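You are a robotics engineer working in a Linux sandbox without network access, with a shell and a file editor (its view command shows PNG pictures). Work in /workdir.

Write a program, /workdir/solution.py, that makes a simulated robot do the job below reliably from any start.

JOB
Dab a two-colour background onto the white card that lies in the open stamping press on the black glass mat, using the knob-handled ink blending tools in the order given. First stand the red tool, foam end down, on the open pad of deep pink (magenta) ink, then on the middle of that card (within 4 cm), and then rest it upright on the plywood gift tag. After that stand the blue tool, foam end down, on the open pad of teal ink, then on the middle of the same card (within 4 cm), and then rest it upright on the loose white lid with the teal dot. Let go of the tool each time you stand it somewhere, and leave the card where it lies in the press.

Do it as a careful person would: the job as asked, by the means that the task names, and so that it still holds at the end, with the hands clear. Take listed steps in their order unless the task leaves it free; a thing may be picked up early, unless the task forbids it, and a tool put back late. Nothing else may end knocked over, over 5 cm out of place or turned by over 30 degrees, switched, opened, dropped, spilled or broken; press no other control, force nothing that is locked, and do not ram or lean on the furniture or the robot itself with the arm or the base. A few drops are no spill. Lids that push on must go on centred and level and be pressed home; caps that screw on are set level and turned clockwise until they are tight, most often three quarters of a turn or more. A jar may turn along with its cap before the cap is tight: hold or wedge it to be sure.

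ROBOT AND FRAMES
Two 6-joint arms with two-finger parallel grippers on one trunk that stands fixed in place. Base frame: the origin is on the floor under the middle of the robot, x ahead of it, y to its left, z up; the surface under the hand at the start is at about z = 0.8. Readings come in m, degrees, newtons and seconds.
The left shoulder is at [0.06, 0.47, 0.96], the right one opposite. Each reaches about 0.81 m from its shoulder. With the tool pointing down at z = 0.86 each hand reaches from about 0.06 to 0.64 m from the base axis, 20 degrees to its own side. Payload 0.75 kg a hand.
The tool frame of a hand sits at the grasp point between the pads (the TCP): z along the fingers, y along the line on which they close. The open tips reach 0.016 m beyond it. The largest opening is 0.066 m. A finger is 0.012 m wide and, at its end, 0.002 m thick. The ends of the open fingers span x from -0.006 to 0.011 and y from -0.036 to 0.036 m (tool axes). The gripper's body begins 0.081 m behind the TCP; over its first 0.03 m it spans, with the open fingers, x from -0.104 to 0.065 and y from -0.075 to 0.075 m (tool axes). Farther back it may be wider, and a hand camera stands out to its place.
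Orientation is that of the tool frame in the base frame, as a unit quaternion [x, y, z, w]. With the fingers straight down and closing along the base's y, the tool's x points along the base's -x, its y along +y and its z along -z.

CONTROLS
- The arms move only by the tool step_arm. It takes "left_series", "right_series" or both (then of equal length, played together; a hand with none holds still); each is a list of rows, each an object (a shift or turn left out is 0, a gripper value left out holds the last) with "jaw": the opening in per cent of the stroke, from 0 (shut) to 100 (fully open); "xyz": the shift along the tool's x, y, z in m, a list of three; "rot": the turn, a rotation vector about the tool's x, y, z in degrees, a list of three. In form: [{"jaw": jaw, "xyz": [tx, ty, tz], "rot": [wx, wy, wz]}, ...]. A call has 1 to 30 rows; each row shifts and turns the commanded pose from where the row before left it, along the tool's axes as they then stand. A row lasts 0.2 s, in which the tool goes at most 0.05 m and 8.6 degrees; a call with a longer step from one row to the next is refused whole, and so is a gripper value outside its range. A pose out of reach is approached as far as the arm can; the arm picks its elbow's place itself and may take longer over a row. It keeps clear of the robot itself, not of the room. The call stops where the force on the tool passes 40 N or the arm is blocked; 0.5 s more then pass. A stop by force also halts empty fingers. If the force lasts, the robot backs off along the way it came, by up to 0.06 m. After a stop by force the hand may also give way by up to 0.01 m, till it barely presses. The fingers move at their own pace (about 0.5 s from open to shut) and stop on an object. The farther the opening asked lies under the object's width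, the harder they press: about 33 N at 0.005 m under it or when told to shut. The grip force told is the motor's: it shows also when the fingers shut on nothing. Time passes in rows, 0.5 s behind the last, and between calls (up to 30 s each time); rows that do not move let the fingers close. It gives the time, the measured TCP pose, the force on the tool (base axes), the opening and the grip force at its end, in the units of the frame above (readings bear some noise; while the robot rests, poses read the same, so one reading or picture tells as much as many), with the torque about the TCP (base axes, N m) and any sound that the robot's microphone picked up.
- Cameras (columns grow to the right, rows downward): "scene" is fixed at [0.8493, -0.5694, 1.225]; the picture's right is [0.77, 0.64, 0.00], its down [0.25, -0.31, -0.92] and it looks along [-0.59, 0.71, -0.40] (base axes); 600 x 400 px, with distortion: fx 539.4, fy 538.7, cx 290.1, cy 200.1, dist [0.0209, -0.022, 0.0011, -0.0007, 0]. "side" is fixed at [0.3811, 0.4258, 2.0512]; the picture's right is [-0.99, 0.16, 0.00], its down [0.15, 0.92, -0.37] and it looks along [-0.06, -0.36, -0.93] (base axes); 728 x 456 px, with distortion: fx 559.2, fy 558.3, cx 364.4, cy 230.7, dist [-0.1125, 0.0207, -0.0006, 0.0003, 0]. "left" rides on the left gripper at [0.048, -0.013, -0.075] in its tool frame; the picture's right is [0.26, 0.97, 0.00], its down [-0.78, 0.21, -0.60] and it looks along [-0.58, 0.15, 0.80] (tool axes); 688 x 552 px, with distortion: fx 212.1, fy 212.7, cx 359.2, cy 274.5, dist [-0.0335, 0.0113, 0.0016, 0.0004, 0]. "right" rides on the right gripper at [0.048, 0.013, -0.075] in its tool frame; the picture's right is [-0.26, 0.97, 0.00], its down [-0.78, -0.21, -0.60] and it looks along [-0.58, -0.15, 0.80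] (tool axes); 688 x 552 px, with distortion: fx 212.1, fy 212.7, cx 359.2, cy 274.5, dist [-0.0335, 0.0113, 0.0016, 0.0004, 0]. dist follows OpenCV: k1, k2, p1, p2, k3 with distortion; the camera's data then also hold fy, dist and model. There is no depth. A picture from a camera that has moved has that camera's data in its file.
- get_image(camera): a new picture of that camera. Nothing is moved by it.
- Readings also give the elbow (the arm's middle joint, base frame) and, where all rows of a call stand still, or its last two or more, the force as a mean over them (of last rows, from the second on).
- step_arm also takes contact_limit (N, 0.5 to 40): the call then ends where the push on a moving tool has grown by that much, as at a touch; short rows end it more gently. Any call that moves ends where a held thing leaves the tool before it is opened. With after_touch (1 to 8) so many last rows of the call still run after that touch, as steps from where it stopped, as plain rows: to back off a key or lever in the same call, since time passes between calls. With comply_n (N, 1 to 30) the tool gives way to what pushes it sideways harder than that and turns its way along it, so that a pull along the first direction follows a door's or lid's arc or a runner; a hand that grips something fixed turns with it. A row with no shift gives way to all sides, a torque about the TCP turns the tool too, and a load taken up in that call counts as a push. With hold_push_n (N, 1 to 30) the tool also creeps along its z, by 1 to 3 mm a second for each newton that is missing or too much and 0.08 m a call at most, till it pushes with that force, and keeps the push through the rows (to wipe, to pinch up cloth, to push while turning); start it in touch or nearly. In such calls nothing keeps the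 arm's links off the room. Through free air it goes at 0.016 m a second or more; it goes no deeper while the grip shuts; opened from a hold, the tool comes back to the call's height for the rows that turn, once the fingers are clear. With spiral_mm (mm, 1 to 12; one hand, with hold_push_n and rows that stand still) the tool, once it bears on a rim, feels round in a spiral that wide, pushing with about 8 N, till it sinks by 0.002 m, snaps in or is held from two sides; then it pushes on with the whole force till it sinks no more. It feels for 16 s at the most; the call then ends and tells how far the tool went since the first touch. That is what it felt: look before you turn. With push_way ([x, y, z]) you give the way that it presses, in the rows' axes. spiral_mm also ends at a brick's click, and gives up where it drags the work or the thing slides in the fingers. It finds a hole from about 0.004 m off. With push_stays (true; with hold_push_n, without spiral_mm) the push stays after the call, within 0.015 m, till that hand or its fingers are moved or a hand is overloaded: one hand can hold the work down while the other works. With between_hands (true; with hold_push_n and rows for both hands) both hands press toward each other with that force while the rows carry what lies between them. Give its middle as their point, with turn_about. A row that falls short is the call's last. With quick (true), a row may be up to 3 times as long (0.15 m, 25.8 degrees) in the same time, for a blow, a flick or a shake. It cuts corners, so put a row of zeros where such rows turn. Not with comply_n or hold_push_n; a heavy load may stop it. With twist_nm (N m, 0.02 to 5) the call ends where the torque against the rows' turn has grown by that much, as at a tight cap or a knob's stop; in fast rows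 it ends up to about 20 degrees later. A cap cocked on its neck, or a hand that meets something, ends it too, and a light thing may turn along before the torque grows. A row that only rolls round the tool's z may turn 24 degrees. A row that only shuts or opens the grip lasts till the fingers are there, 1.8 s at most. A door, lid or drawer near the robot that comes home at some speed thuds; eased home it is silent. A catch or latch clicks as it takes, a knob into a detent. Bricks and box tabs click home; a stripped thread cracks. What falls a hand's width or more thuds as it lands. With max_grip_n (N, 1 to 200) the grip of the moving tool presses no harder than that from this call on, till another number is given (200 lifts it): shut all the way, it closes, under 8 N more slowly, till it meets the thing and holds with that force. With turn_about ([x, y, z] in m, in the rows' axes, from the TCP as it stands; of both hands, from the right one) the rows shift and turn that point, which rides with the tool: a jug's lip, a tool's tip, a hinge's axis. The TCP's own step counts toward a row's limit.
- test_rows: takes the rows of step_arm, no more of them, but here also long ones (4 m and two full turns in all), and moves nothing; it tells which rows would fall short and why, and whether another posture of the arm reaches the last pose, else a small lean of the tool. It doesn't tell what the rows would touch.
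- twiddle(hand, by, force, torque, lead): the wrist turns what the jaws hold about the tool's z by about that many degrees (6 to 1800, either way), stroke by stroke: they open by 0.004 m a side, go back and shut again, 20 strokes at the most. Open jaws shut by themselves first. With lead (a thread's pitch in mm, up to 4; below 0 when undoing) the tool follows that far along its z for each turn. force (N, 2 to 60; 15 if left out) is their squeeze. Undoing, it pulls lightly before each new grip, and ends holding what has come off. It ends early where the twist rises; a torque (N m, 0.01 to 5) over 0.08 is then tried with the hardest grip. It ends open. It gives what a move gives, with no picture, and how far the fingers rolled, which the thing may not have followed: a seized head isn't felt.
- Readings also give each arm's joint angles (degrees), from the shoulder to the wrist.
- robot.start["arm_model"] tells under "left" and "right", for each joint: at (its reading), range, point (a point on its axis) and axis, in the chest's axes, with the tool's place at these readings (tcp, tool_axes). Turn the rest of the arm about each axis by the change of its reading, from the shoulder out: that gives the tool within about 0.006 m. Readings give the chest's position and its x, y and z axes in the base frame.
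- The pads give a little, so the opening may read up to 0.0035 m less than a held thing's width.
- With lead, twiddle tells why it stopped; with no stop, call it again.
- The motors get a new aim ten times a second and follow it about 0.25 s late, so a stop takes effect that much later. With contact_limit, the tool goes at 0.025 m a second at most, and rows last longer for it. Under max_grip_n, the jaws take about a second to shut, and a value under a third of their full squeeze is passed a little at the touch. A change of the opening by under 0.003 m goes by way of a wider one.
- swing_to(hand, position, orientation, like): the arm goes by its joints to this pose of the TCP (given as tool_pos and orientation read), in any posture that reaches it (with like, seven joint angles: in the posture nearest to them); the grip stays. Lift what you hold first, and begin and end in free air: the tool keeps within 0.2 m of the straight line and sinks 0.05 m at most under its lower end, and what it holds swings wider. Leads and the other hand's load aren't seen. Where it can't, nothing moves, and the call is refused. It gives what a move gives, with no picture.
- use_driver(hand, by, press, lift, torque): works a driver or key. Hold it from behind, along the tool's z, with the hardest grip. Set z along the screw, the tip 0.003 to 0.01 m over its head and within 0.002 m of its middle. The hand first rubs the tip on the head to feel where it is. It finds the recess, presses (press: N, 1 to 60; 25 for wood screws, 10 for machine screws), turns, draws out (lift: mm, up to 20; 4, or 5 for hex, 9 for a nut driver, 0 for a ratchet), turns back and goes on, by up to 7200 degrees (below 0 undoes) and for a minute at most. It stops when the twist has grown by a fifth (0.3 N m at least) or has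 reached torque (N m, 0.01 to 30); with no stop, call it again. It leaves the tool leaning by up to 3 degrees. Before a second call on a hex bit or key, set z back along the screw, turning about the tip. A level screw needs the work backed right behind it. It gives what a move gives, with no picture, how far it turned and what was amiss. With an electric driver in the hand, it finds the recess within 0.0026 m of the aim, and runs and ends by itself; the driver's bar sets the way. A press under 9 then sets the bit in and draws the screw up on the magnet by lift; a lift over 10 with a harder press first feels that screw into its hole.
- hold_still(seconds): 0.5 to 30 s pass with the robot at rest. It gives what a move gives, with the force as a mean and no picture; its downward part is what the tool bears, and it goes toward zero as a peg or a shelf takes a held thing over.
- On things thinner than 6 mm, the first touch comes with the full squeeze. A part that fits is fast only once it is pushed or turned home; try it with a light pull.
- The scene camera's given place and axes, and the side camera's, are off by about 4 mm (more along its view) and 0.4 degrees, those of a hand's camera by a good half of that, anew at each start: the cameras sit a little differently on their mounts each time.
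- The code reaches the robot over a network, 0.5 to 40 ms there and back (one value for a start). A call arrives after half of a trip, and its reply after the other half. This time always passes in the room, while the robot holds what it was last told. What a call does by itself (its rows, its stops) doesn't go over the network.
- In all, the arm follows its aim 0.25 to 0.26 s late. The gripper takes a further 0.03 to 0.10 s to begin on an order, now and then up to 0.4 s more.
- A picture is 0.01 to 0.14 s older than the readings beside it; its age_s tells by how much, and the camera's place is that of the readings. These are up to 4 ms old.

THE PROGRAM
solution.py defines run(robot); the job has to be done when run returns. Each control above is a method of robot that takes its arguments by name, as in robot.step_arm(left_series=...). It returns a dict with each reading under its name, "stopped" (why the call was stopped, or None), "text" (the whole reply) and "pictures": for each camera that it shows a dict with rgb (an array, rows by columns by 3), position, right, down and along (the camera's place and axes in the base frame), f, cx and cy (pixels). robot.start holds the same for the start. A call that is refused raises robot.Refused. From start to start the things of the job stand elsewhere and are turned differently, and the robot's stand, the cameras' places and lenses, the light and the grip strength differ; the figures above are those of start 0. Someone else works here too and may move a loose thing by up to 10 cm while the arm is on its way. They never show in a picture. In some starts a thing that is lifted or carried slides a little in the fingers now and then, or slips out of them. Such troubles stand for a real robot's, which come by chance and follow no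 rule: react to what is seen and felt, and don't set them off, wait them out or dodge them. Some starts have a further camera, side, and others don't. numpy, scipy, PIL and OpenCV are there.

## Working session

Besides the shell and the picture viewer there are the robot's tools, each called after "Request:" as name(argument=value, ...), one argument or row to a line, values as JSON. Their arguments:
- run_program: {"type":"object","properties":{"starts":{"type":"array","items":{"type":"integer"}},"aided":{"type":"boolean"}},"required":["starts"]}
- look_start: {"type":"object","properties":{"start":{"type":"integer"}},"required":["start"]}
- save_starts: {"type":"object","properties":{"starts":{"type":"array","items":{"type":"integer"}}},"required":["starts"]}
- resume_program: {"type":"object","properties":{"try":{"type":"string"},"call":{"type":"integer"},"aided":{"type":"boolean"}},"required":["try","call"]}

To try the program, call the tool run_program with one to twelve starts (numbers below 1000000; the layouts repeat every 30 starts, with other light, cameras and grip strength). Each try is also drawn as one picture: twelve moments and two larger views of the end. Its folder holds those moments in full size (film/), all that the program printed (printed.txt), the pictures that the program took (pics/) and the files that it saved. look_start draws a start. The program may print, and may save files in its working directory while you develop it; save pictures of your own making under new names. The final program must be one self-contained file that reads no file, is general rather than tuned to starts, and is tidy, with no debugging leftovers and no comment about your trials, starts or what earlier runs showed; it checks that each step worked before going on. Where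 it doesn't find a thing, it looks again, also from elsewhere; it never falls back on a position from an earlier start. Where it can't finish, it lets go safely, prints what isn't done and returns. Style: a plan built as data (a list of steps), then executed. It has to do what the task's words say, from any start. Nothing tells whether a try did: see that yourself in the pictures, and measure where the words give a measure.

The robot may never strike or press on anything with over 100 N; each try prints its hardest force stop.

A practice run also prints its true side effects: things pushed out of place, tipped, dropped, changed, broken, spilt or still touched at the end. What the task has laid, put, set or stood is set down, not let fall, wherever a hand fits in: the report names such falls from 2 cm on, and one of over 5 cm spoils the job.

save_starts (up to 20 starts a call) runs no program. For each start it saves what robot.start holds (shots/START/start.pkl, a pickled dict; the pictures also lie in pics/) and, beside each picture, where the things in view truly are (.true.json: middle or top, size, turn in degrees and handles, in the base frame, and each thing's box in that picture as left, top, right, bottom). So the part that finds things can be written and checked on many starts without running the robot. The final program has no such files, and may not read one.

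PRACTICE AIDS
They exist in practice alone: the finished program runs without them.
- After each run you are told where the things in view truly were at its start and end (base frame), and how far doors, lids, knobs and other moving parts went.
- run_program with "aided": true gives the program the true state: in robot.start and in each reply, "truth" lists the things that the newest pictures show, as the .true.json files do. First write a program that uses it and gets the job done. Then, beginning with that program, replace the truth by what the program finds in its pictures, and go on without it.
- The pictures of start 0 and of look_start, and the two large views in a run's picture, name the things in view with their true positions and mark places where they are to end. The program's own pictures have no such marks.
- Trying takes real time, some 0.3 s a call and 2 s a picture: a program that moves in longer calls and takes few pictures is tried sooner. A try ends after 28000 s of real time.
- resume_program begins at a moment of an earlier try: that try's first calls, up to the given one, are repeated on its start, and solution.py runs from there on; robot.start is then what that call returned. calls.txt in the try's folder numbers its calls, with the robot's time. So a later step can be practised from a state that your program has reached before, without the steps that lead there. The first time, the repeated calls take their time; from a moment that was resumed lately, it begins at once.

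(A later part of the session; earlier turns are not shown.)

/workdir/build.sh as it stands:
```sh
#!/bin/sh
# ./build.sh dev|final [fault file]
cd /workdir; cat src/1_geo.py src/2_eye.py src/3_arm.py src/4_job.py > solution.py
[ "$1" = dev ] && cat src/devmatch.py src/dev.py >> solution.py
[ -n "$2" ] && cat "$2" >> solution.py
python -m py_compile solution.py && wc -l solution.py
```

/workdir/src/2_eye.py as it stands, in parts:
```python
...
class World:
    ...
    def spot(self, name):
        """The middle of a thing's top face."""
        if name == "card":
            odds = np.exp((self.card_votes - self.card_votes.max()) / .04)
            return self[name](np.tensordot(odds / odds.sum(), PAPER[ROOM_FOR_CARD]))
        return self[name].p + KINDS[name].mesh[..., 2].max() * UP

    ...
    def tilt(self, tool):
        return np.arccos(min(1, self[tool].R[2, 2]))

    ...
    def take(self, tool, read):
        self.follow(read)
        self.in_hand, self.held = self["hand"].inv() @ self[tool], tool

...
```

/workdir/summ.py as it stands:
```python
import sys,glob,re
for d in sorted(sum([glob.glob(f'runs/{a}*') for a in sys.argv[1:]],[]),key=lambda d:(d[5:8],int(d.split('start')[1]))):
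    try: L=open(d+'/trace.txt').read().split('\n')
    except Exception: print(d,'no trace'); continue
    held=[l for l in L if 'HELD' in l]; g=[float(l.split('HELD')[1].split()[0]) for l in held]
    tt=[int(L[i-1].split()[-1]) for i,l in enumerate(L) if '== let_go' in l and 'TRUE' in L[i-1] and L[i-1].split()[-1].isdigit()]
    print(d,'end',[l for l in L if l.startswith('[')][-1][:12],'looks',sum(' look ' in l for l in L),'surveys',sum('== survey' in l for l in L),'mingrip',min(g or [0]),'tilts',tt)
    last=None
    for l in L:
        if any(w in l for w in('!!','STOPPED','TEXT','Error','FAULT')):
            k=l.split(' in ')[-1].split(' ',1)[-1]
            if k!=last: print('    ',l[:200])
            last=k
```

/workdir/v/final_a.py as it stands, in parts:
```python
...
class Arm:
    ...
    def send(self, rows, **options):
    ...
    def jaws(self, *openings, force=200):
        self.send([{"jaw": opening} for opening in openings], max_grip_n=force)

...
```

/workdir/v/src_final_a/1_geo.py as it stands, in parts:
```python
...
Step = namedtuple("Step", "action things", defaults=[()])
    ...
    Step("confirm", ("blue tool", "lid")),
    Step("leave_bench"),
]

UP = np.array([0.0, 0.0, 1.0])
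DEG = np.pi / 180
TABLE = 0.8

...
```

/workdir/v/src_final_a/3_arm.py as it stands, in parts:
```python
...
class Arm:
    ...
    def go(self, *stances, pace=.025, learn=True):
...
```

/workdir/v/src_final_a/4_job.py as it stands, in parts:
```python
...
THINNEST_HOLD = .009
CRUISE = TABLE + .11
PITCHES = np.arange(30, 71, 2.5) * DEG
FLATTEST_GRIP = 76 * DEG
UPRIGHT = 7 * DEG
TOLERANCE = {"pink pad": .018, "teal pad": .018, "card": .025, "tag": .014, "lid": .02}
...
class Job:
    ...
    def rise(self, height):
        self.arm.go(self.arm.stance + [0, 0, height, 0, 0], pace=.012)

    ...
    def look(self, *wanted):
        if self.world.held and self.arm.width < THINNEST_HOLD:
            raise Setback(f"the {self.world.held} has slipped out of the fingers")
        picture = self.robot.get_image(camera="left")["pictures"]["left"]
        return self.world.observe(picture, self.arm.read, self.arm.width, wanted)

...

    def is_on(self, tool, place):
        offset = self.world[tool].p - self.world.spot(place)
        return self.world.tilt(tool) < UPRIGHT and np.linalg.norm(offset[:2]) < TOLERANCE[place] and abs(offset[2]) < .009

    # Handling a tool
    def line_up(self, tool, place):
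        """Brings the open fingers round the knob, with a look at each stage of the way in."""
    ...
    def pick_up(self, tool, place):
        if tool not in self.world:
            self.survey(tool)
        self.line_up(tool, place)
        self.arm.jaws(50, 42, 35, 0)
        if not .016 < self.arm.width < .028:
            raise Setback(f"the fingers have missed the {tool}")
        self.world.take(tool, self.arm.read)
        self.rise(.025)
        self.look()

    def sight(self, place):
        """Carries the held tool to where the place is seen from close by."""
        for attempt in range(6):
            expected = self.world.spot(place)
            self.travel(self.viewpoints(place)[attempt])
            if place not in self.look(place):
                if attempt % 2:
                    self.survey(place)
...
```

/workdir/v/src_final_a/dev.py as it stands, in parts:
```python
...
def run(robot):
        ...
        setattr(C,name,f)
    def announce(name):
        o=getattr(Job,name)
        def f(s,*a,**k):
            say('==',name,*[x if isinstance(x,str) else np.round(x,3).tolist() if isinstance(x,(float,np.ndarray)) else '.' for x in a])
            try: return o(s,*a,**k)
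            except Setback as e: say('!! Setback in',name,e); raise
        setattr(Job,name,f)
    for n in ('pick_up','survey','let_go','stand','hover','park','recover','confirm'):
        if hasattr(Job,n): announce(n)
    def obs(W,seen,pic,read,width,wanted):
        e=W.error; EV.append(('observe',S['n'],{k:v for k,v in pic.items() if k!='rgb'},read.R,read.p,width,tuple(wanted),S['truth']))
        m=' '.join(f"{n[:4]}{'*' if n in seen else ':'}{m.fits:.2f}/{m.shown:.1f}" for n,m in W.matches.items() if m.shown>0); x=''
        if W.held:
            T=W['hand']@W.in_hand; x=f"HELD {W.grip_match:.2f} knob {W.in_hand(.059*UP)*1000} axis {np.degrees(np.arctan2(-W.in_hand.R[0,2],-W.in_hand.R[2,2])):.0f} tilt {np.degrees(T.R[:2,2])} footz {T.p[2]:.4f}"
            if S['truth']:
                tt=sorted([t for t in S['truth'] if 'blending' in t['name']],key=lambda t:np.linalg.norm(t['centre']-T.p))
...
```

View /workdir/v/a.png

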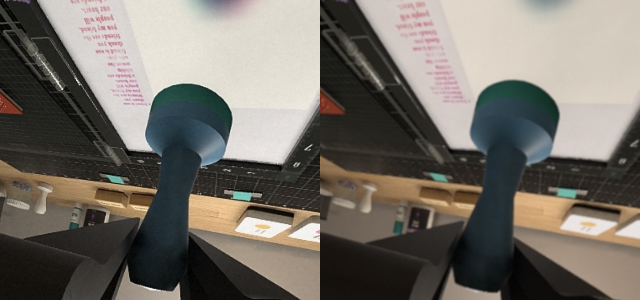

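```bash
cd /workdir && python - <<'E'
def rep(a,b):
    global s
    assert s.count(a)==1,a
    s=s.replace(a,b)
p='src/1_geo.py'; s=open(p).read()
rep('''    Step("leave_bench"),
]
''','''    Step("leave_bench"),
]

# A tool that stands on one of these is pressed down before it is lifted off, since its own weight passes no ink.
DABBED = ("pink pad", "teal pad", "card")
''')
open(p,'w').write(s)
p='src/4_job.py'; s=open(p).read()
rep('''        self.line_up(tool, place)
        self.arm.jaws(50, 42, 35, 0)
''','''        self.line_up(tool, place)
        passes_ink = any(self.is_on(tool, surface) for surface in DABBED)
        self.arm.jaws(50, 42, 35, 0)
''')
rep('''        self.world.take(tool, self.arm.read)
        self.rise(.025)
        self.look()
''','''        self.world.take(tool, self.arm.read)
        if passes_ink:
            self.dab()
        self.rise(.025)
        self.look()

    def dab(self):
        """Aims the hand below where it can go, so that the soft arm presses the foam on with a few newtons."""
        self.arm.go(self.arm.stance - [0, 0, DAB_DEPTH, 0, 0], pace=.004, learn=False)
        self.arm.send([{}] * 7)
''')
rep("CRUISE = TABLE + .11\n","DAB_DEPTH = .012\nCRUISE = TABLE + .11\n")
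open(p,'w').write(s)
p='src/2_eye.py'; s=open(p).read(); open(p,'w').write(s.rstrip('\n')+'\n\n\n')
p='src/dev.py'; s=open(p).read(); rep("'recover','confirm')","'recover','confirm','dab')"); open(p,'w').write(s)
E
./build.sh dev; grep -n -B3 "^# Moving\|^# The job\|^# Seeing\|^# The things" solution.py | cut -c1-80
```

```text
1076 solution.py
92-    return np.array([np.c_[r * np.cos(angle), r * np.sin(angle), np.full(32, 
93-
94-
95:# The things. A colour is a range each of hue (degrees), saturation and log b
--
137-                   [(15, 28, -30), (28, 27, -46), (28, 8, -46), (27, 32, -60
138-
139-
140:# Seeing
--
525-        self.held = None
526-
527-
528:# Moving
--
657-        self.jaws(42, 60, 100, force=1.5)
658-
659-
660:# The job
```

```bash
cd /workdir && python - <<'E'
def rep(a,b):
    global s
    assert s.count(a)==1,a
    s=s.replace(a,b)
p='src/4_job.py'; s=open(p).read()
rep('''        passes_ink = any(self.is_on(tool, surface) for surface in DABBED)
''','')
rep('''        if passes_ink:
''','''        if any(self.is_on(tool, surface, slack=2) for surface in DABBED):
''')
rep('''    def is_on(self, tool, place):
        offset = self.world[tool].p - self.world.spot(place)
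        return self.world.tilt(tool) < UPRIGHT and np.linalg.norm(offset[:2]) < TOLERANCE[place] and abs(offset[2]) < .009
''','''    def is_on(self, tool, place, slack=1):
        offset = self.world[tool].p - self.world.spot(place)
        misses = np.array([self.world.tilt(tool), np.linalg.norm(offset[:2]), abs(offset[2])])
        return (misses / slack < [UPRIGHT, TOLERANCE[place], .009]).all()
''')
open(p,'w').write(s)
E
./build.sh dev
```

```text
1076 solution.py
```

Request:
run_program(
  starts=[20,18,12,10],
  aided=true,
)

```text
start 20: the program ran to its end; ended at 217 s after 155 calls; force stops 0; side effects: none; picture: runs/033_start20/film.png
truly, at the start (base frame, m): ink blending tool middle [0.511, 0.181, 0.835], turned -17.0 degrees; pink ink pad middle [0.483, 0.06, 0.809], turned 100.0 degrees; card panel middle [0.717, 0.184, 0.81], its own corners [[0.646, 0.236, 0.81], [0.648, 0.127, 0.81], [0.789, 0.131, 0.81], [0.787, 0.24, 0.81]], 100% lying open; plywood gift tag middle [0.454, -0.155, 0.801], turned -113.0 degrees; ink blending tool middle [0.358, 0.227, 0.835], turned -51.0 degrees; teal ink pad middle [0.321, 0.078, 0.809], turned 13.0 degrees; teal ink pad lid middle [0.35, -0.08, 0.806], turned -90.0 degrees; grey ink pad lid middle [0.579, -0.072, 0.82], turned 2.0 degrees; grey ink pad middle [0.579, -0.072, 0.814], turned 2.0 degrees; masking tape strip middle [0.692, 0.076, 0.813], turned -90.0 degrees; lilac ink pad middle [0.709, 0.346, 0.814], turned -105.0 degrees; stamping press middle [0.748, 0.16, 0.812], turned -90.0 degrees; scrap paper sheet middle [0.748, 0.162, 0.809], its own corners [[0.639, 0.244, 0.809], [0.64, 0.079, 0.809], [0.857, 0.08, 0.809], [0.856, 0.245, 0.809]], 100% lying open
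truly, at the end (base frame, m): ink blending tool middle [0.454, -0.159, 0.838], turned -47.0 degrees; pink ink pad middle [0.483, 0.06, 0.809], turned 100.0 degrees; card panel middle [0.717, 0.184, 0.81], its own corners [[0.645, 0.237, 0.81], [0.648, 0.128, 0.81], [0.789, 0.131, 0.81], [0.786, 0.24, 0.81]], 100% lying open; plywood gift tag middle [0.454, -0.155, 0.801], turned -113.0 degrees; ink blending tool middle [0.349, -0.082, 0.848], turned -77.0 degrees; teal ink pad middle [0.321, 0.078, 0.809], turned 13.0 degrees; teal ink pad lid middle [0.35, -0.08, 0.806], turned -90.0 degrees; grey ink pad lid middle [0.579, -0.072, 0.82], turned 2.0 degrees; cleaning cloth middle [0.455, -0.674, 0.803], its own corners [[0.346, -0.577, 0.803], [0.355, -0.772, 0.803], [0.551, -0.764, 0.806], [0.543, -0.57, 0.803]], 100% lying open; grey ink pad middle [0.579, -0.072, 0.814], turned 2.0 degrees; masking tape strip middle [0.692, 0.076, 0.813], turned -90.0 degrees
truly, parts that move: stamping press lid turns from 0 (shut) to 181 (open) degrees: 181 at the start, 181 to 181 on the way, 181 at the end

start 18: the program ran to its end; ended at 241 s after 172 calls; force stops 0; side effects: none; picture: runs/033_start18/film.png
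truly, at the start (base frame, m): ink blending tool middle [0.475, 0.16, 0.835], turned -88.0 degrees; pink ink pad middle [0.481, -0.041, 0.809], turned 3.0 degrees; card panel middle [0.717, 0.184, 0.81], its own corners [[0.646, 0.236, 0.81], [0.648, 0.127, 0.81], [0.789, 0.131, 0.81], [0.787, 0.24, 0.81]], 100% lying open; plywood gift tag middle [0.404, -0.202, 0.801], turned 63.0 degrees; ink blending tool middle [0.359, 0.217, 0.835], turned -83.0 degrees; teal ink pad middle [0.356, 0.111, 0.809], turned 175.0 degrees; teal ink pad lid middle [0.35, -0.08, 0.806], turned -90.0 degrees; grey ink pad lid middle [0.579, -0.072, 0.82], turned 2.0 degrees; grey ink pad middle [0.579, -0.072, 0.814], turned 2.0 degrees; background stamp middle [0.72, -0.064, 0.817], turned -89.0 degrees; masking tape strip middle [0.692, 0.076, 0.813], turned -90.0 degrees; lilac ink pad middle [0.709, 0.346, 0.814], turned -105.0 degrees
truly, at the end (base frame, m): ink blending tool middle [0.404, -0.206, 0.838], turned -119.0 degrees; pink ink pad middle [0.481, -0.041, 0.809], turned 3.0 degrees; card panel middle [0.717, 0.184, 0.81], its own corners [[0.645, 0.237, 0.81], [0.648, 0.128, 0.81], [0.789, 0.131, 0.81], [0.786, 0.24, 0.81]], 100% lying open; plywood gift tag middle [0.404, -0.202, 0.801], turned 63.0 degrees; ink blending tool middle [0.353, -0.083, 0.848], turned -111.0 degrees; teal ink pad middle [0.342, 0.127, 0.809], turned 171.0 degrees; teal ink pad lid middle [0.35, -0.081, 0.806], turned -90.0 degrees; cleaning cloth middle [0.455, -0.674, 0.803], its own corners [[0.346, -0.577, 0.803], [0.355, -0.772, 0.803], [0.551, -0.764, 0.806], [0.543, -0.57, 0.803]], 100% lying open; grey ink pad lid middle [0.579, -0.072, 0.82], turned 2.0 degrees; grey ink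 pad middle [0.579, -0.072, 0.814], turned 2.0 degrees; masking tape strip middle [0.692, 0.076, 0.813], turned -90.0 degrees
truly, parts that move: stamping press lid turns from 0 (shut) to 181 (open) degrees: 181 at the start, 181 to 181 on the way, 181 at the end; tools drawer slides from 0 (shut) to 340 (open) mm: 0 at the start, 0 to 0 on the way, 0 at the end; embosser crank turns from 0 (shut) to 360 (open) degrees: 0 at the start, 0 to 0 on the way, 0 at the end; embossing folder leaf turns from 0 (shut) to 112 (open) degrees: -0 at the start, -0 to -0 on the way, -0 at the end; embosser platform slides from 0 (shut) to 252 (open) mm: 0 at the start, 0 to 0 on the way, 0 at the end

start 12: the program ran to its end; ended at 207 s after 150 calls; force stops 0; side effects: none; picture: runs/033_start12/film.png
truly, at the start (base frame, m): ink blending tool middle [0.449, 0.157, 0.835], turned -120.0 degrees; pink ink pad middle [0.425, 0.066, 0.809], turned -97.0 degrees; card panel middle [0.667, 0.184, 0.81], its own corners [[0.596, 0.237, 0.81], [0.598, 0.128, 0.81], [0.739, 0.131, 0.81], [0.737, 0.24, 0.81]], 100% lying open; plywood gift tag middle [0.437, -0.209, 0.801], turned 88.0 degrees; ink blending tool middle [0.261, 0.18, 0.835], turned -14.0 degrees; teal ink pad middle [0.27, 0.059, 0.809], turned 90.0 degrees; teal ink pad lid middle [0.3, -0.08, 0.806], turned -90.0 degrees; grey ink pad lid middle [0.529, -0.072, 0.82], turned 2.0 degrees; grey ink pad middle [0.529, -0.072, 0.814], turned 2.0 degrees; masking tape strip middle [0.642, 0.076, 0.813], turned -90.0 degrees
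truly, at the end (base frame, m): ink blending tool middle [0.437, -0.211, 0.838], turned -141.0 degrees; pink ink pad middle [0.425, 0.065, 0.809], turned -97.0 degrees; card panel middle [0.667, 0.183, 0.81], its own corners [[0.595, 0.236, 0.81], [0.598, 0.127, 0.81], [0.739, 0.13, 0.81], [0.736, 0.239, 0.81]], 100% lying open; plywood gift tag middle [0.437, -0.209, 0.801], turned 88.0 degrees; ink blending tool middle [0.299, -0.082, 0.848], turned -16.0 degrees; teal ink pad middle [0.274, 0.064, 0.809], turned 89.0 degrees; teal ink pad lid middle [0.3, -0.08, 0.806], turned -90.0 degrees; grey ink pad lid middle [0.529, -0.072, 0.82], turned 2.0 degrees; cleaning cloth middle [0.405, -0.674, 0.803], its own corners [[0.296, -0.577, 0.803], [0.305, -0.772, 0.803], [0.502, -0.764, 0.806], [0.493, -0.57, 0.803]], 100% lying open; grey ink pad middle [0.529, -0.072, 0.814], turned 2.0 degrees; masking tape strip middle [0.642, 0.076, 0.813], turned -90.0 degrees; scrap paper sheet middle [0.697, 0.162, 0.809], its own corners [[0.588, 0.244, 0.809], [0.589, 0.078, 0.809], [0.807, 0.079, 0.809], [0.806, 0.245, 0.809]], 100% lying open; stamping press middle [0.698, 0.16, 0.812], turned -90.0 degrees; lilac ink pad middle [0.659, 0.346, 0.814], turned -105.0 degrees; glass craft mat middle [0.708, 0.106, 0.802], turned -90.0 degrees; background stamp middle [0.67, -0.063, 0.817], turned -89.0 degrees
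truly, parts that move: stamping press lid turns from 0 (shut) to 181 (open) degrees: 181 at the start, 181 to 181 on the way, 181 at the end

start 10: the program ran to its end; ended at 205 s after 155 calls; force stops 0; side effects: none; picture: runs/033_start10/film.png
truly, at the start (base frame, m): ink blending tool middle [0.462, 0.216, 0.835], turned 7.0 degrees; pink ink pad middle [0.418, 0.086, 0.809], turned -83.0 degrees; card panel middle [0.667, 0.234, 0.81], its own corners [[0.596, 0.286, 0.81], [0.598, 0.177, 0.81], [0.739, 0.181, 0.81], [0.737, 0.29, 0.81]], 100% lying open; plywood gift tag middle [0.413, -0.004, 0.801], turned -102.0 degrees; ink blending tool middle [0.298, 0.22, 0.835], turned 136.0 degrees; teal ink pad middle [0.275, 0.108, 0.809], turned -172.0 degrees; teal ink pad lid middle [0.3, -0.03, 0.806], turned -90.0 degrees; grey ink pad lid middle [0.529, -0.022, 0.82], turned 2.0 degrees; grey ink pad middle [0.529, -0.022, 0.814], turned 2.0 degrees; background stamp middle [0.67, -0.014, 0.817], turned -89.0 degrees; masking tape strip middle [0.642, 0.126, 0.813], turned -90.0 degrees; stamping press lid middle [0.699, 0.004, 0.812], turned to 181.0 degrees (shut 0.0, open 181.0); foam pad middle [0.699, -0.005, 0.807], its own corners [[0.586, 0.073, 0.807], [0.594, -0.093, 0.806], [0.812, -0.083, 0.807], [0.804, 0.083, 0.807]], 100% lying open; spare card panel middle [0.62, -0.3, 0.8], its own corners [[0.553, -0.243, 0.8], [0.547, -0.35, 0.8], [0.687, -0.358, 0.8], [0.693, -0.25, 0.8]], 100% lying open; lilac ink pad middle [0.659, 0.396, 0.814], turned -105.0 degrees; stamping press middle [0.698, 0.21, 0.812], turned -90.0 degrees
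truly, at the end (base frame, m): ink blending tool middle [0.414, -0.005, 0.838], turned -14.0 degrees; pink ink pad middle [0.419, 0.085, 0.809], turned -83.0 degrees; card panel middle [0.668, 0.234, 0.81], its own corners [[0.596, 0.287, 0.81], [0.598, 0.178, 0.81], [0.739, 0.181, 0.81], [0.737, 0.29, 0.81]], 100% lying open; plywood gift tag middle [0.413, -0.004, 0.801], turned -102.0 degrees; ink blending tool middle [0.3, -0.032, 0.848], turned 117.0 degrees; teal ink pad middle [0.264, 0.114, 0.809], turned -176.0 degrees; teal ink pad lid middle [0.3, -0.03, 0.806], turned -90.0 degrees; grey ink pad lid middle [0.529, -0.022, 0.82], turned 2.0 degrees; grey ink pad middle [0.529, -0.022, 0.814], turned 2.0 degrees; cleaning cloth middle [0.405, -0.624, 0.803], its own corners [[0.296, -0.527, 0.803], [0.305, -0.722, 0.803], [0.501, -0.714, 0.806], [0.493, -0.52, 0.803]], 100% lying open; masking tape strip middle [0.642, 0.126, 0.813], turned -90.0 degrees; scrap paper sheet middle [0.698, 0.213, 0.809], its own corners [[0.589, 0.295, 0.809], [0.59, 0.129, 0.809], [0.807, 0.13, 0.809], [0.806, 0.296, 0.809]], 100% lying open; stamping press middle [0.698, 0.21, 0.812], turned -90.0 degrees; glass craft mat middle [0.708, 0.156, 0.802], turned -90.0 degrees; background stamp middle [0.67, -0.013, 0.817], turned -89.0 degrees; lilac ink pad middle [0.659, 0.396, 0.814], turned -105.0 degrees
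truly, parts that move: stamping press lid turns from 0 (shut) to 181 (open) degrees: 181 at the start, 181 to 181 on the way, 181 at the end
```

```bash
cd /workdir && ls && python3 summ.py 033 2>&1 | head -120 && python3 inks.py 033
```

```text
__pycache__
build.sh
cache.py
crop.py
dabs.py
devfit.py
devlib.py
fit2.py
fitmodels.py
inks.py
legs.py
mkfault.py
mock.py
old
pics
rel.py
replay.py
runs
sheet.py
sheet2.py
shots
slides.py
solution.py
src
start0
summ.py
t1.py
t10.py
t11.py
t12.py
t13.py
t14.py
t15.py
t16.py
t17.py
t18.py
t19.py
t2.py
t20.py
t21.py
t22.py
t23.py
t3.py
t4.py
t5.py
t6.py
t7.py
t8.py
t9.py
test_arm.py
troubles.py
v
vis.py
runs/033_start10 end [155 204.6]  looks 55 surveys 3 mingrip 0.88 tilts [1, 0]
runs/033_start12 end [150 207.4]  looks 54 surveys 3 mingrip 0.84 tilts [0, 0]
runs/033_start18 end [172 241.2]  looks 60 surveys 3 mingrip 0.63 tilts [1, 2]
     [115 160.1] !! Setback in stand the blue tool needs another grip for the card
runs/033_start20 end [155 216.7]  looks 56 surveys 3 mingrip 0.8 tilts [0, 1]
033_start10       [0.96 1.33]  pink pad 0.5/1.9/5.8 card 0.2/2.1/6.4  | teal pad 0.1/2.4/6.1 card -0.4/4.4
033_start12       [0.39 0.57]  pink pad -1.5/3.1 card -0.1/4.0  | teal pad 0.5/2.8/6.5 card -0.9/3.2
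033_start18       [1.12 1.33]  pink pad 2.7/3.6 card 0.4/2.3/6.6  | teal pad 0.1/3.3 card 3.5
033_start20       [1.11 1.38]  pink pad -2.0/3.9 card -1.1/3.3  | teal pad 0.5/3.4 card 1.5/2.3/6.2
```

```bash
cd /workdir && cat src/1_geo.py && cat src/4_job.py
```

```text
"""Dabs a two-colour background onto the card in the stamping press with two knob-handled blending tools.

The left arm does the work. Its hand camera finds every thing by fitting the thing's outline to the picture, and the
same fit tells how the hand truly lies, which its readings do not.
"""
from collections import namedtuple

import cv2
import numpy as np
from scipy.spatial.transform import Rotation

Step = namedtuple("Step", "action things", defaults=[()])

PLAN = [
    Step("find_things"),
    Step("stand", ("red tool", "pink pad")),
    Step("stand", ("red tool", "card")),
    Step("stand", ("red tool", "tag")),
    Step("stand", ("blue tool", "teal pad")),
    Step("stand", ("blue tool", "card")),
    Step("stand", ("blue tool", "lid")),
    Step("confirm", ("red tool", "tag")),
    Step("confirm", ("blue tool", "lid")),
    Step("leave_bench"),
]

# A tool that stands on one of these is pressed down before it is lifted off, since its own weight passes no ink.
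DABBED = ("pink pad", "teal pad", "card")

UP = np.array([0.0, 0.0, 1.0])
DEG = np.pi / 180
TABLE = 0.8


# Geometry

def turn(vector):
    return cv2.Rodrigues(np.asarray(vector, float))[0]


def turn_vector(matrix):
    return Rotation.from_matrix(matrix).as_rotvec()


class Pose:
    def __init__(self, R, p):
        self.R, self.p = np.array(R, float), np.array(p, float)

    def __matmul__(self, other):
        return Pose(self.R @ other.R, self.R @ other.p + self.p)

    def __call__(self, points):
        return np.asarray(points, float) @ self.R.T + self.p

    def inv(self):
        return Pose(self.R.T, -self.R.T @ self.p)

    def nudged(self, twist):
        return Pose(turn(twist[:3]) @ self.R, self.p + twist[3:])

    def twist_from(self, other):
        return np.r_[turn_vector(self.R @ other.R.T), self.p - other.p]


def level(position, yaw=0.0):
    return Pose(turn(yaw * UP), position)


def beads(corners, step=0.004):
    """Evenly spaced points along the lines through the corners."""
    corners = np.array(corners, float)
    return np.vstack([np.linspace(a, b, max(1, round(np.linalg.norm(b - a) / step)), endpoint=False)
                      for a, b in zip(corners, corners[1:])] + [corners[-1]])


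def rectangle(length, width, radius):
    return [np.array([sx * (length / 2 - radius), sy * (width / 2 - radius)]) + radius * np.array([np.cos(a), np.sin(a)])
            for k, (sx, sy) in enumerate([(1, 1), (-1, 1), (-1, -1), (1, -1)])
            for a in (k + np.linspace(0, 1, 3)) * np.pi / 2]


def slab(corners, low, high):
    """A mesh (rings by points by xyz) of an upright prism."""
    outline = beads([*corners, corners[0]], np.ptp(corners) / 24)[:-1]
    return np.array([np.c_[outline * scale, np.full(len(outline), z)]
                     for scale, z in ((0, low), (1, low), (1, high), (0, high))])


def lathe(profile):
    """A mesh of a turned part, from (radius, height) pairs."""
    angle = np.linspace(0, 2 * np.pi, 32, endpoint=False)
    return np.array([np.c_[r * np.cos(angle), r * np.sin(angle), np.full(32, z)] for r, z in beads(profile)])


# The job

KNOB_HEIGHT = .059
BETWEEN_TIPS = np.array([.004, 0, .008])
THINNEST_HOLD = .009
DAB_DEPTH = .012
CRUISE = TABLE + .11
PITCHES = np.arange(30, 71, 2.5) * DEG
FLATTEST_GRIP = 76 * DEG
UPRIGHT = 7 * DEG
TOLERANCE = {"pink pad": .018, "teal pad": .018, "card": .025, "tag": .014, "lid": .02}
ATTEMPTS = 7

# The way in to a knob: how far the fingers are drawn back from it, and how far off they may be there.
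APPROACH = [(.08, .015), (.025, .006), (0, .0028)]

# Points on the outside of the open fingers, the gripper's body and the wrist, in the tool frame.
HAND = np.vstack([beads([(.01, side * .036, .016), (.028, side * .062, -.046)], .02) for side in (1, -1)]
                 + [beads([(x, -y, z), (x, y, z)], .025) for x, y, z in
                    ((.066, .075, -.07), (.066, .075, -.1), (.06, .06, -.13), (.05, .04, -.16), (.04, .04, -.2),
                     (.02, .075, -.07), (-.03, .075, -.08), (-.07, .04, -.08), (-.104, .04, -.08))])

# Lookouts over the bench: distance from the shoulder, bearing, height and pitch.
LOOKOUTS = [(.42, -45, 1.04, 5), (.50, -45, 1.04, 30), (.50, -66, 1.02, 12), (.33, -45, 1.05, 0), (.55, -62, 1.02, 35),
            (.55, -25, 1.02, 40), (.48, -15, 1.02, 12), (.64, -60, .99, 45), (.62, -35, .99, 50), (.33, -15, 1.04, 0)]


class Job:
    def __init__(self, robot):
        self.robot, self.arm = robot, Arm(robot, "left")
        self.world = World(self.arm.read)

    # Where the hand must go

    def true_pose(self, stance):
        return self.arm.pose(stance).nudged(self.world.error)

    def grasping(self, tool, pitch, between=BETWEEN_PADS):
        """The stance in which the fingers truly lean by this pitch, close across the tool and have its knob at this point."""
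        knob = tool(KNOB_HEIGHT * UP)
        stance = np.r_[knob, pitch, 0]
        for _ in range(4):
            hand = self.true_pose(stance)
            out, _, up = turn(-self.arm.bearing(stance) * UP) @ hand.R[:, 2]
            x, y, _ = hand.R.T @ tool.R[:, 2]
            stance[3] += pitch - np.arctan2(out, -up)
            stance[4] = np.clip((stance[4] + np.arctan2(-y, -x) + np.pi) % (2 * np.pi) - np.pi, -170 * DEG, 170 * DEG)
            stance[:3] += knob - self.true_pose(stance)(between)
        return stance

    def placing(self, spot, lying=False):
        """The stance in which the held tool stands upright on this spot, or lies there with its knob outward."""
        stance, in_hand = np.r_[spot, 0, 0], self.world.in_hand
        x, y, z = in_hand.R[:, 2]
        for _ in range(3):
            heading = turn(self.arm.bearing(stance) * UP)
            out, aside, up = heading.T @ turn(-self.world.error[:3]) @ (heading @ [1, 0, -.06] if lying else UP)
            roll = np.arcsin(np.clip(aside / np.hypot(x, y), -1, 1))
            stance[3] = np.arctan2(np.hypot(x, y) * np.cos(roll), -z) - np.arctan2(out, up)
            stance[4] = np.arctan2(y, -x) - roll
            stance[:3] += spot + lying * .016 * UP - self.true_pose(stance)(in_hand.p)
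        return stance

    def pitch_for(self, tool, place):
        """How the fingers are to lean as they take the tool."""
        pose = self.world[tool]
        if not self.world.stands(tool):
            return min(np.arange(-25, 51, 5) * DEG, key=lambda pitch: self.awkwardness(tool, pitch))
        for pitch in PITCHES:
            ends = (self.grasping(level(foot + .03 * UP), pitch) for foot in (pose.p, self.world.spot(place)))
            if all(self.arm.joints(stance)[2] > 36 * DEG for stance in ends):
                break
        return pitch

    def awkwardness(self, tool, pitch):
        """Rates a grasp of a lying tool: within reach, closing level, and if possible leaning enough to stand it up."""
        stance = self.grasping(self.world[tool], pitch, BETWEEN_TIPS)
        hand, above = self.true_pose(stance), self.arm.joints(self.grasping(self.world[tool], pitch, .06 * UP))
        strain = max(0, 28 * DEG - min(above[2], self.arm.joints(stance)[2])) + max(0, above[3] - 115 * DEG)
        leans_enough = -hand.R[:, 2] @ self.world[tool].R[:, 2] > np.cos(FLATTEST_GRIP - 6 * DEG)
        return (10 * strain + abs(hand.R[2, 1]) + .2 * abs(pitch) - .4 * leans_enough
                + 30 * max(0, .02 - self.clearance(stance, tool)))

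    def grip_angle(self):
        return np.arccos(-self.world.in_hand.R[2, 2])

    def grip_suits(self, place):
        """Whether the tool, as it is held, can be stood on the place, or no other grip would reach farther."""
        reaches = self.arm.reaches(self.placing(self.world.spot(place)))
        return self.grip_angle() < FLATTEST_GRIP and (reaches or self.grip_angle() > PITCHES[-3])

    def clearance(self, stance, spared=None):
        """The gap between the hand, with what it holds, and the tools on the bench."""
        world = self.world
        points = np.vstack([HAND, world.in_hand(WITH_FOAM[:, ::4].reshape(-1, 3))]) if world.held else HAND
        gaps = [1.0]
        for tool in TOOLS:
            if tool in world and tool not in (world.held, spared):
                x, y, z = (world[tool].inv() @ self.true_pose(stance))(points).T
                gaps.append(np.maximum(np.hypot(x, y) - .016, np.maximum(z - .071, -z)).min())
        return min(gaps)

    def travel(self, goal):
        """Goes up, across and down, no higher than it takes to clear the bench and the tools."""
        ends = self.arm.stance, goal
        needed = min(.03, *map(self.clearance, ends)) - .003
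        for height in CRUISE - self.world.error[5] + np.arange(0, .13, .015):
            tops = [self.arm.within_reach(np.r_[end[:2], max(end[2], height), end[3:]], 6 * DEG) for end in ends]
            if all(self.clearance(stance) > needed for stance in np.linspace(*tops, 25)):
                break
        self.arm.go(*tops, goal)

    def rise(self, height):
        self.arm.go(self.arm.stance + [0, 0, height, 0, 0], pace=.012)

    # Looking

    def look(self, *wanted):
        if self.world.held and self.arm.width < THINNEST_HOLD:
            raise Setback(f"the {self.world.held} has slipped out of the fingers")
        picture = self.robot.get_image(camera="left")["pictures"]["left"]
        return self.world.observe(picture, self.arm.read, self.arm.width, wanted)

    def lookout(self, distance, bearing, height, pitch):
        return np.r_[self.arm.around(distance, bearing, height), pitch * DEG, 0]

    def survey(self, *names):
        missing = set(names)
        self.world.astray |= missing
        for lookout in LOOKOUTS:
            self.travel(self.lookout(*lookout))
            missing -= set(self.look(*missing))
            if not missing:
                return
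        raise Setback("cannot find the " + " or the ".join(sorted(missing)))

    def viewpoints(self, place):
        """Stances near a place from which it shows past the fingers and the held tool, best first."""
        world, view, spot, ranked = self.world, self.world.view, self.world.spot(place), []
        heading = turn(self.arm.bearing(spot) * UP)
        rim = world[place](KINDS[place].mesh[2])
        for back in (.02, .04, .06, .09, .13):
            for side in (0, .04, -.04, .07, -.07):
                for height in (.052, .08):
                    foot = np.r_[(spot + heading @ [-back, side, 0])[:2], TABLE + height]
                    stance = self.arm.within_reach(self.placing(foot), 8 * DEG)
                    view.pose = self.true_pose(stance) @ world.mount
                    cost = 2.5 * np.hypot(back, side) + 3 * height + 20 * max(0, .025 - self.clearance(stance))
                    ranked.append((cost - min(view.shows(rim).mean(), .9), stance))
        return [stance for _, stance in sorted(ranked, key=lambda entry: entry[0])]

    def is_on(self, tool, place, slack=1):
        offset = self.world[tool].p - self.world.spot(place)
        misses = np.array([self.world.tilt(tool), np.linalg.norm(offset[:2]), abs(offset[2])])
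        return (misses / slack < [UPRIGHT, TOLERANCE[place], .009]).all()

    # Handling a tool

    def line_up(self, tool, place):
        """Brings the open fingers round the knob, with a look at each stage of the way in."""
        world, stage, pitch, repeats = self.world, 0, None, 0
        for _ in range(14):
            back, allowed = APPROACH[stage]
            between = (BETWEEN_PADS if world.stands(tool) else BETWEEN_TIPS) + back * UP
            if stage:
                goal = self.grasping(world[tool], pitch, between)
                self.arm.go(goal, pace=.012, learn=back > 0 or world.stands(tool))
                if not back and self.arm.stance[2] - goal[2] > .009:
                    raise Setback(f"something keeps the fingers from the {tool}")
            else:
                pitch = self.pitch_for(tool, place)
                goal = self.grasping(world[tool], pitch, between)
                if not self.arm.reaches(self.grasping(world[tool], pitch, BETWEEN_TIPS)):
                    self.travel(goal + [0, 0, .06, 0, 0])
                    self.look(tool)
                    raise Setback(f"the {tool} is out of reach")
                self.travel(goal)
            if tool not in self.look(tool) and (back or world.stands(tool)):
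                self.withdraw(.04)
                if tool not in self.look(tool):
                    self.survey(tool)
            miss = np.linalg.norm(((world["hand"].inv() @ world[tool])(KNOB_HEIGHT * UP) - between) * [.8, 1, .5])
            if miss > APPROACH[0][1]:
                stage = 0
            elif miss > allowed + .0005 * repeats:
                repeats += 1
            else:
                stage, repeats = stage + 1, 0
                if stage == len(APPROACH):
                    return
                if stage == len(APPROACH) - 1 and not world.stands(tool):
                    self.arm.jaws(65)
        raise Setback(f"cannot line up with the {tool}")

    def pick_up(self, tool, place):
        if tool not in self.world:
            self.survey(tool)
        self.line_up(tool, place)
        self.arm.jaws(50, 42, 35, 0)
        if not .016 < self.arm.width < .028:
            raise Setback(f"the fingers have missed the {tool}")
        self.world.take(tool, self.arm.read)
        if any(self.is_on(tool, surface, slack=2) for surface in DABBED):
            self.dab()
        self.rise(.025)
        self.look()

    def dab(self):
        """Aims the hand below where it can go, so that the soft arm presses the foam on with a few newtons."""
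        self.arm.go(self.arm.stance - [0, 0, DAB_DEPTH, 0, 0], pace=.004, learn=False)
        self.arm.send([{}] * 7)

    def sight(self, place):
        """Carries the held tool to where the place is seen from close by."""
        for attempt in range(6):
            expected = self.world.spot(place)
            self.travel(self.viewpoints(place)[attempt])
            if place not in self.look(place):
                if attempt % 2:
                    self.survey(place)
            elif np.linalg.norm(self.world.spot(place) - expected) < .03:
                return
        raise Setback(f"cannot get a close view of the {place}")

    def hover(self, place):
        """Brings the held tool upright over the middle of the place, as a picture confirms."""
        world = self.world
        self.sight(place)
        for _ in range(6):
            if not self.grip_suits(place):
                raise Setback(f"the {world.held} needs another grip for the {place}")
            spot = world.spot(place)
            self.travel(self.placing(spot + .014 * UP))
            if place not in self.look(place):
                self.sight(place)
            elif np.linalg.norm(world.spot(place) - spot) < .01 and world.tilt(world.held) < UPRIGHT:
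                return
        raise Setback(f"cannot line up with the {place}")

    def lower(self, spot, lying=False):
        """Lowers the held tool until the hand stops following, as the tool meets the surface."""
        self.arm.go(self.placing(spot + .005 * UP, lying), pace=.005)
        for depth in np.arange(.004, .021, .004):
            goal = self.placing(spot - depth * UP, lying)
            self.arm.go(goal, pace=.004, learn=False)
            if self.arm.stance[2] - goal[2] > .003:
                return

    def withdraw(self, distance):
        self.arm.go(self.arm.stance + np.r_[.008 * UP - distance * self.arm.read.R[:, 2], 0, 0], pace=.015)

    def let_go(self):
        self.arm.release()
        self.world.leave(self.arm.read)
        self.withdraw(.07)

    def park(self):
        """Puts the held tool down on a free patch of the table: upright if its grip allows, else ready to be raised."""
        world, lying = self.world, self.grip_angle() > FLATTEST_GRIP
        others = [world[name].p for name in KINDS if name in world and name != world.held]
        spots = [self.arm.around(distance, bearing, TABLE) for distance in (.32, .36) for bearing in range(-55, -9, 9)]
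        for spot in sorted(spots, key=lambda spot: -min(np.linalg.norm(spot - other) for other in others)):
            self.travel(self.placing(spot + .04 * UP, lying))
            self.look()
            if world.is_bare(spot):
                break
        self.lower(spot, lying)
        self.let_go()

    # Steps

    def find_things(self):
        right = Arm(self.robot, "right")
        right.swing(np.r_[right.shoulder + [.2, -.03, .14], 0, 0])
        self.arm.swing(self.lookout(*LOOKOUTS[0]))
        self.survey(*(name for name in KINDS if name not in self.world))

    def stand(self, tool, place):
        if not self.world.held:
            self.pick_up(tool, place)
        if not self.grip_suits(place):
            self.park()
            raise Setback(f"the {tool} needs another grip for the {place}")
        self.hover(place)
        self.lower(self.world.spot(place))
        self.look(place)
        if not self.is_on(tool, place):
            raise Setback(f"the {tool} has not come down on the {place}")
        self.let_go()
        if tool not in self.look(tool, place):
            self.survey(tool)
        if not self.is_on(tool, place):
            raise Setback(f"the {tool} has not stayed upright on the {place}")

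    def confirm(self, tool, place):
        if not self.world.held:
            self.survey(tool)
        if self.world.held or not self.is_on(tool, place):
            self.stand(tool, place)

    def leave_bench(self):
        if self.world.held:
            self.park()
        self.travel(self.lookout(*LOOKOUTS[0]))

    def recover(self):
        """Gets the hand into free air after a setback, and notes a tool that is no longer in it."""
        if self.world.held:
            self.arm.jaws(0)
            if self.arm.width < THINNEST_HOLD:
                self.world.lose()
        if not self.world.held:
            self.arm.jaws(100, 100)
        self.rise(np.clip(CRUISE + (0 if self.world.held else .06) - self.arm.stance[2], .005, .12))
        self.look(*(tool for tool in TOOLS if tool not in self.world))

    def carry_out(self, step):
        """Tries a step until it has worked. Gives None, or else the last thing that went wrong."""
        for attempt in range(ATTEMPTS):
            try:
                if attempt:
                    self.recover()
                return getattr(self, step.action)(*step.things)
            except (Setback, self.robot.Refused) as setback:
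                trouble = setback
        return trouble


def run(robot):
    job = Job(robot)
    for index, step in enumerate(PLAN):
        trouble = job.carry_out(step)
        if trouble:
            job.carry_out(PLAN[-1])
            print(f"Stopped: {trouble}. Not done:")
            for action, things in PLAN[index:-1]:
                print("-", action.replace("_", " "), " on ".join("the " + thing for thing in things))
            return
```

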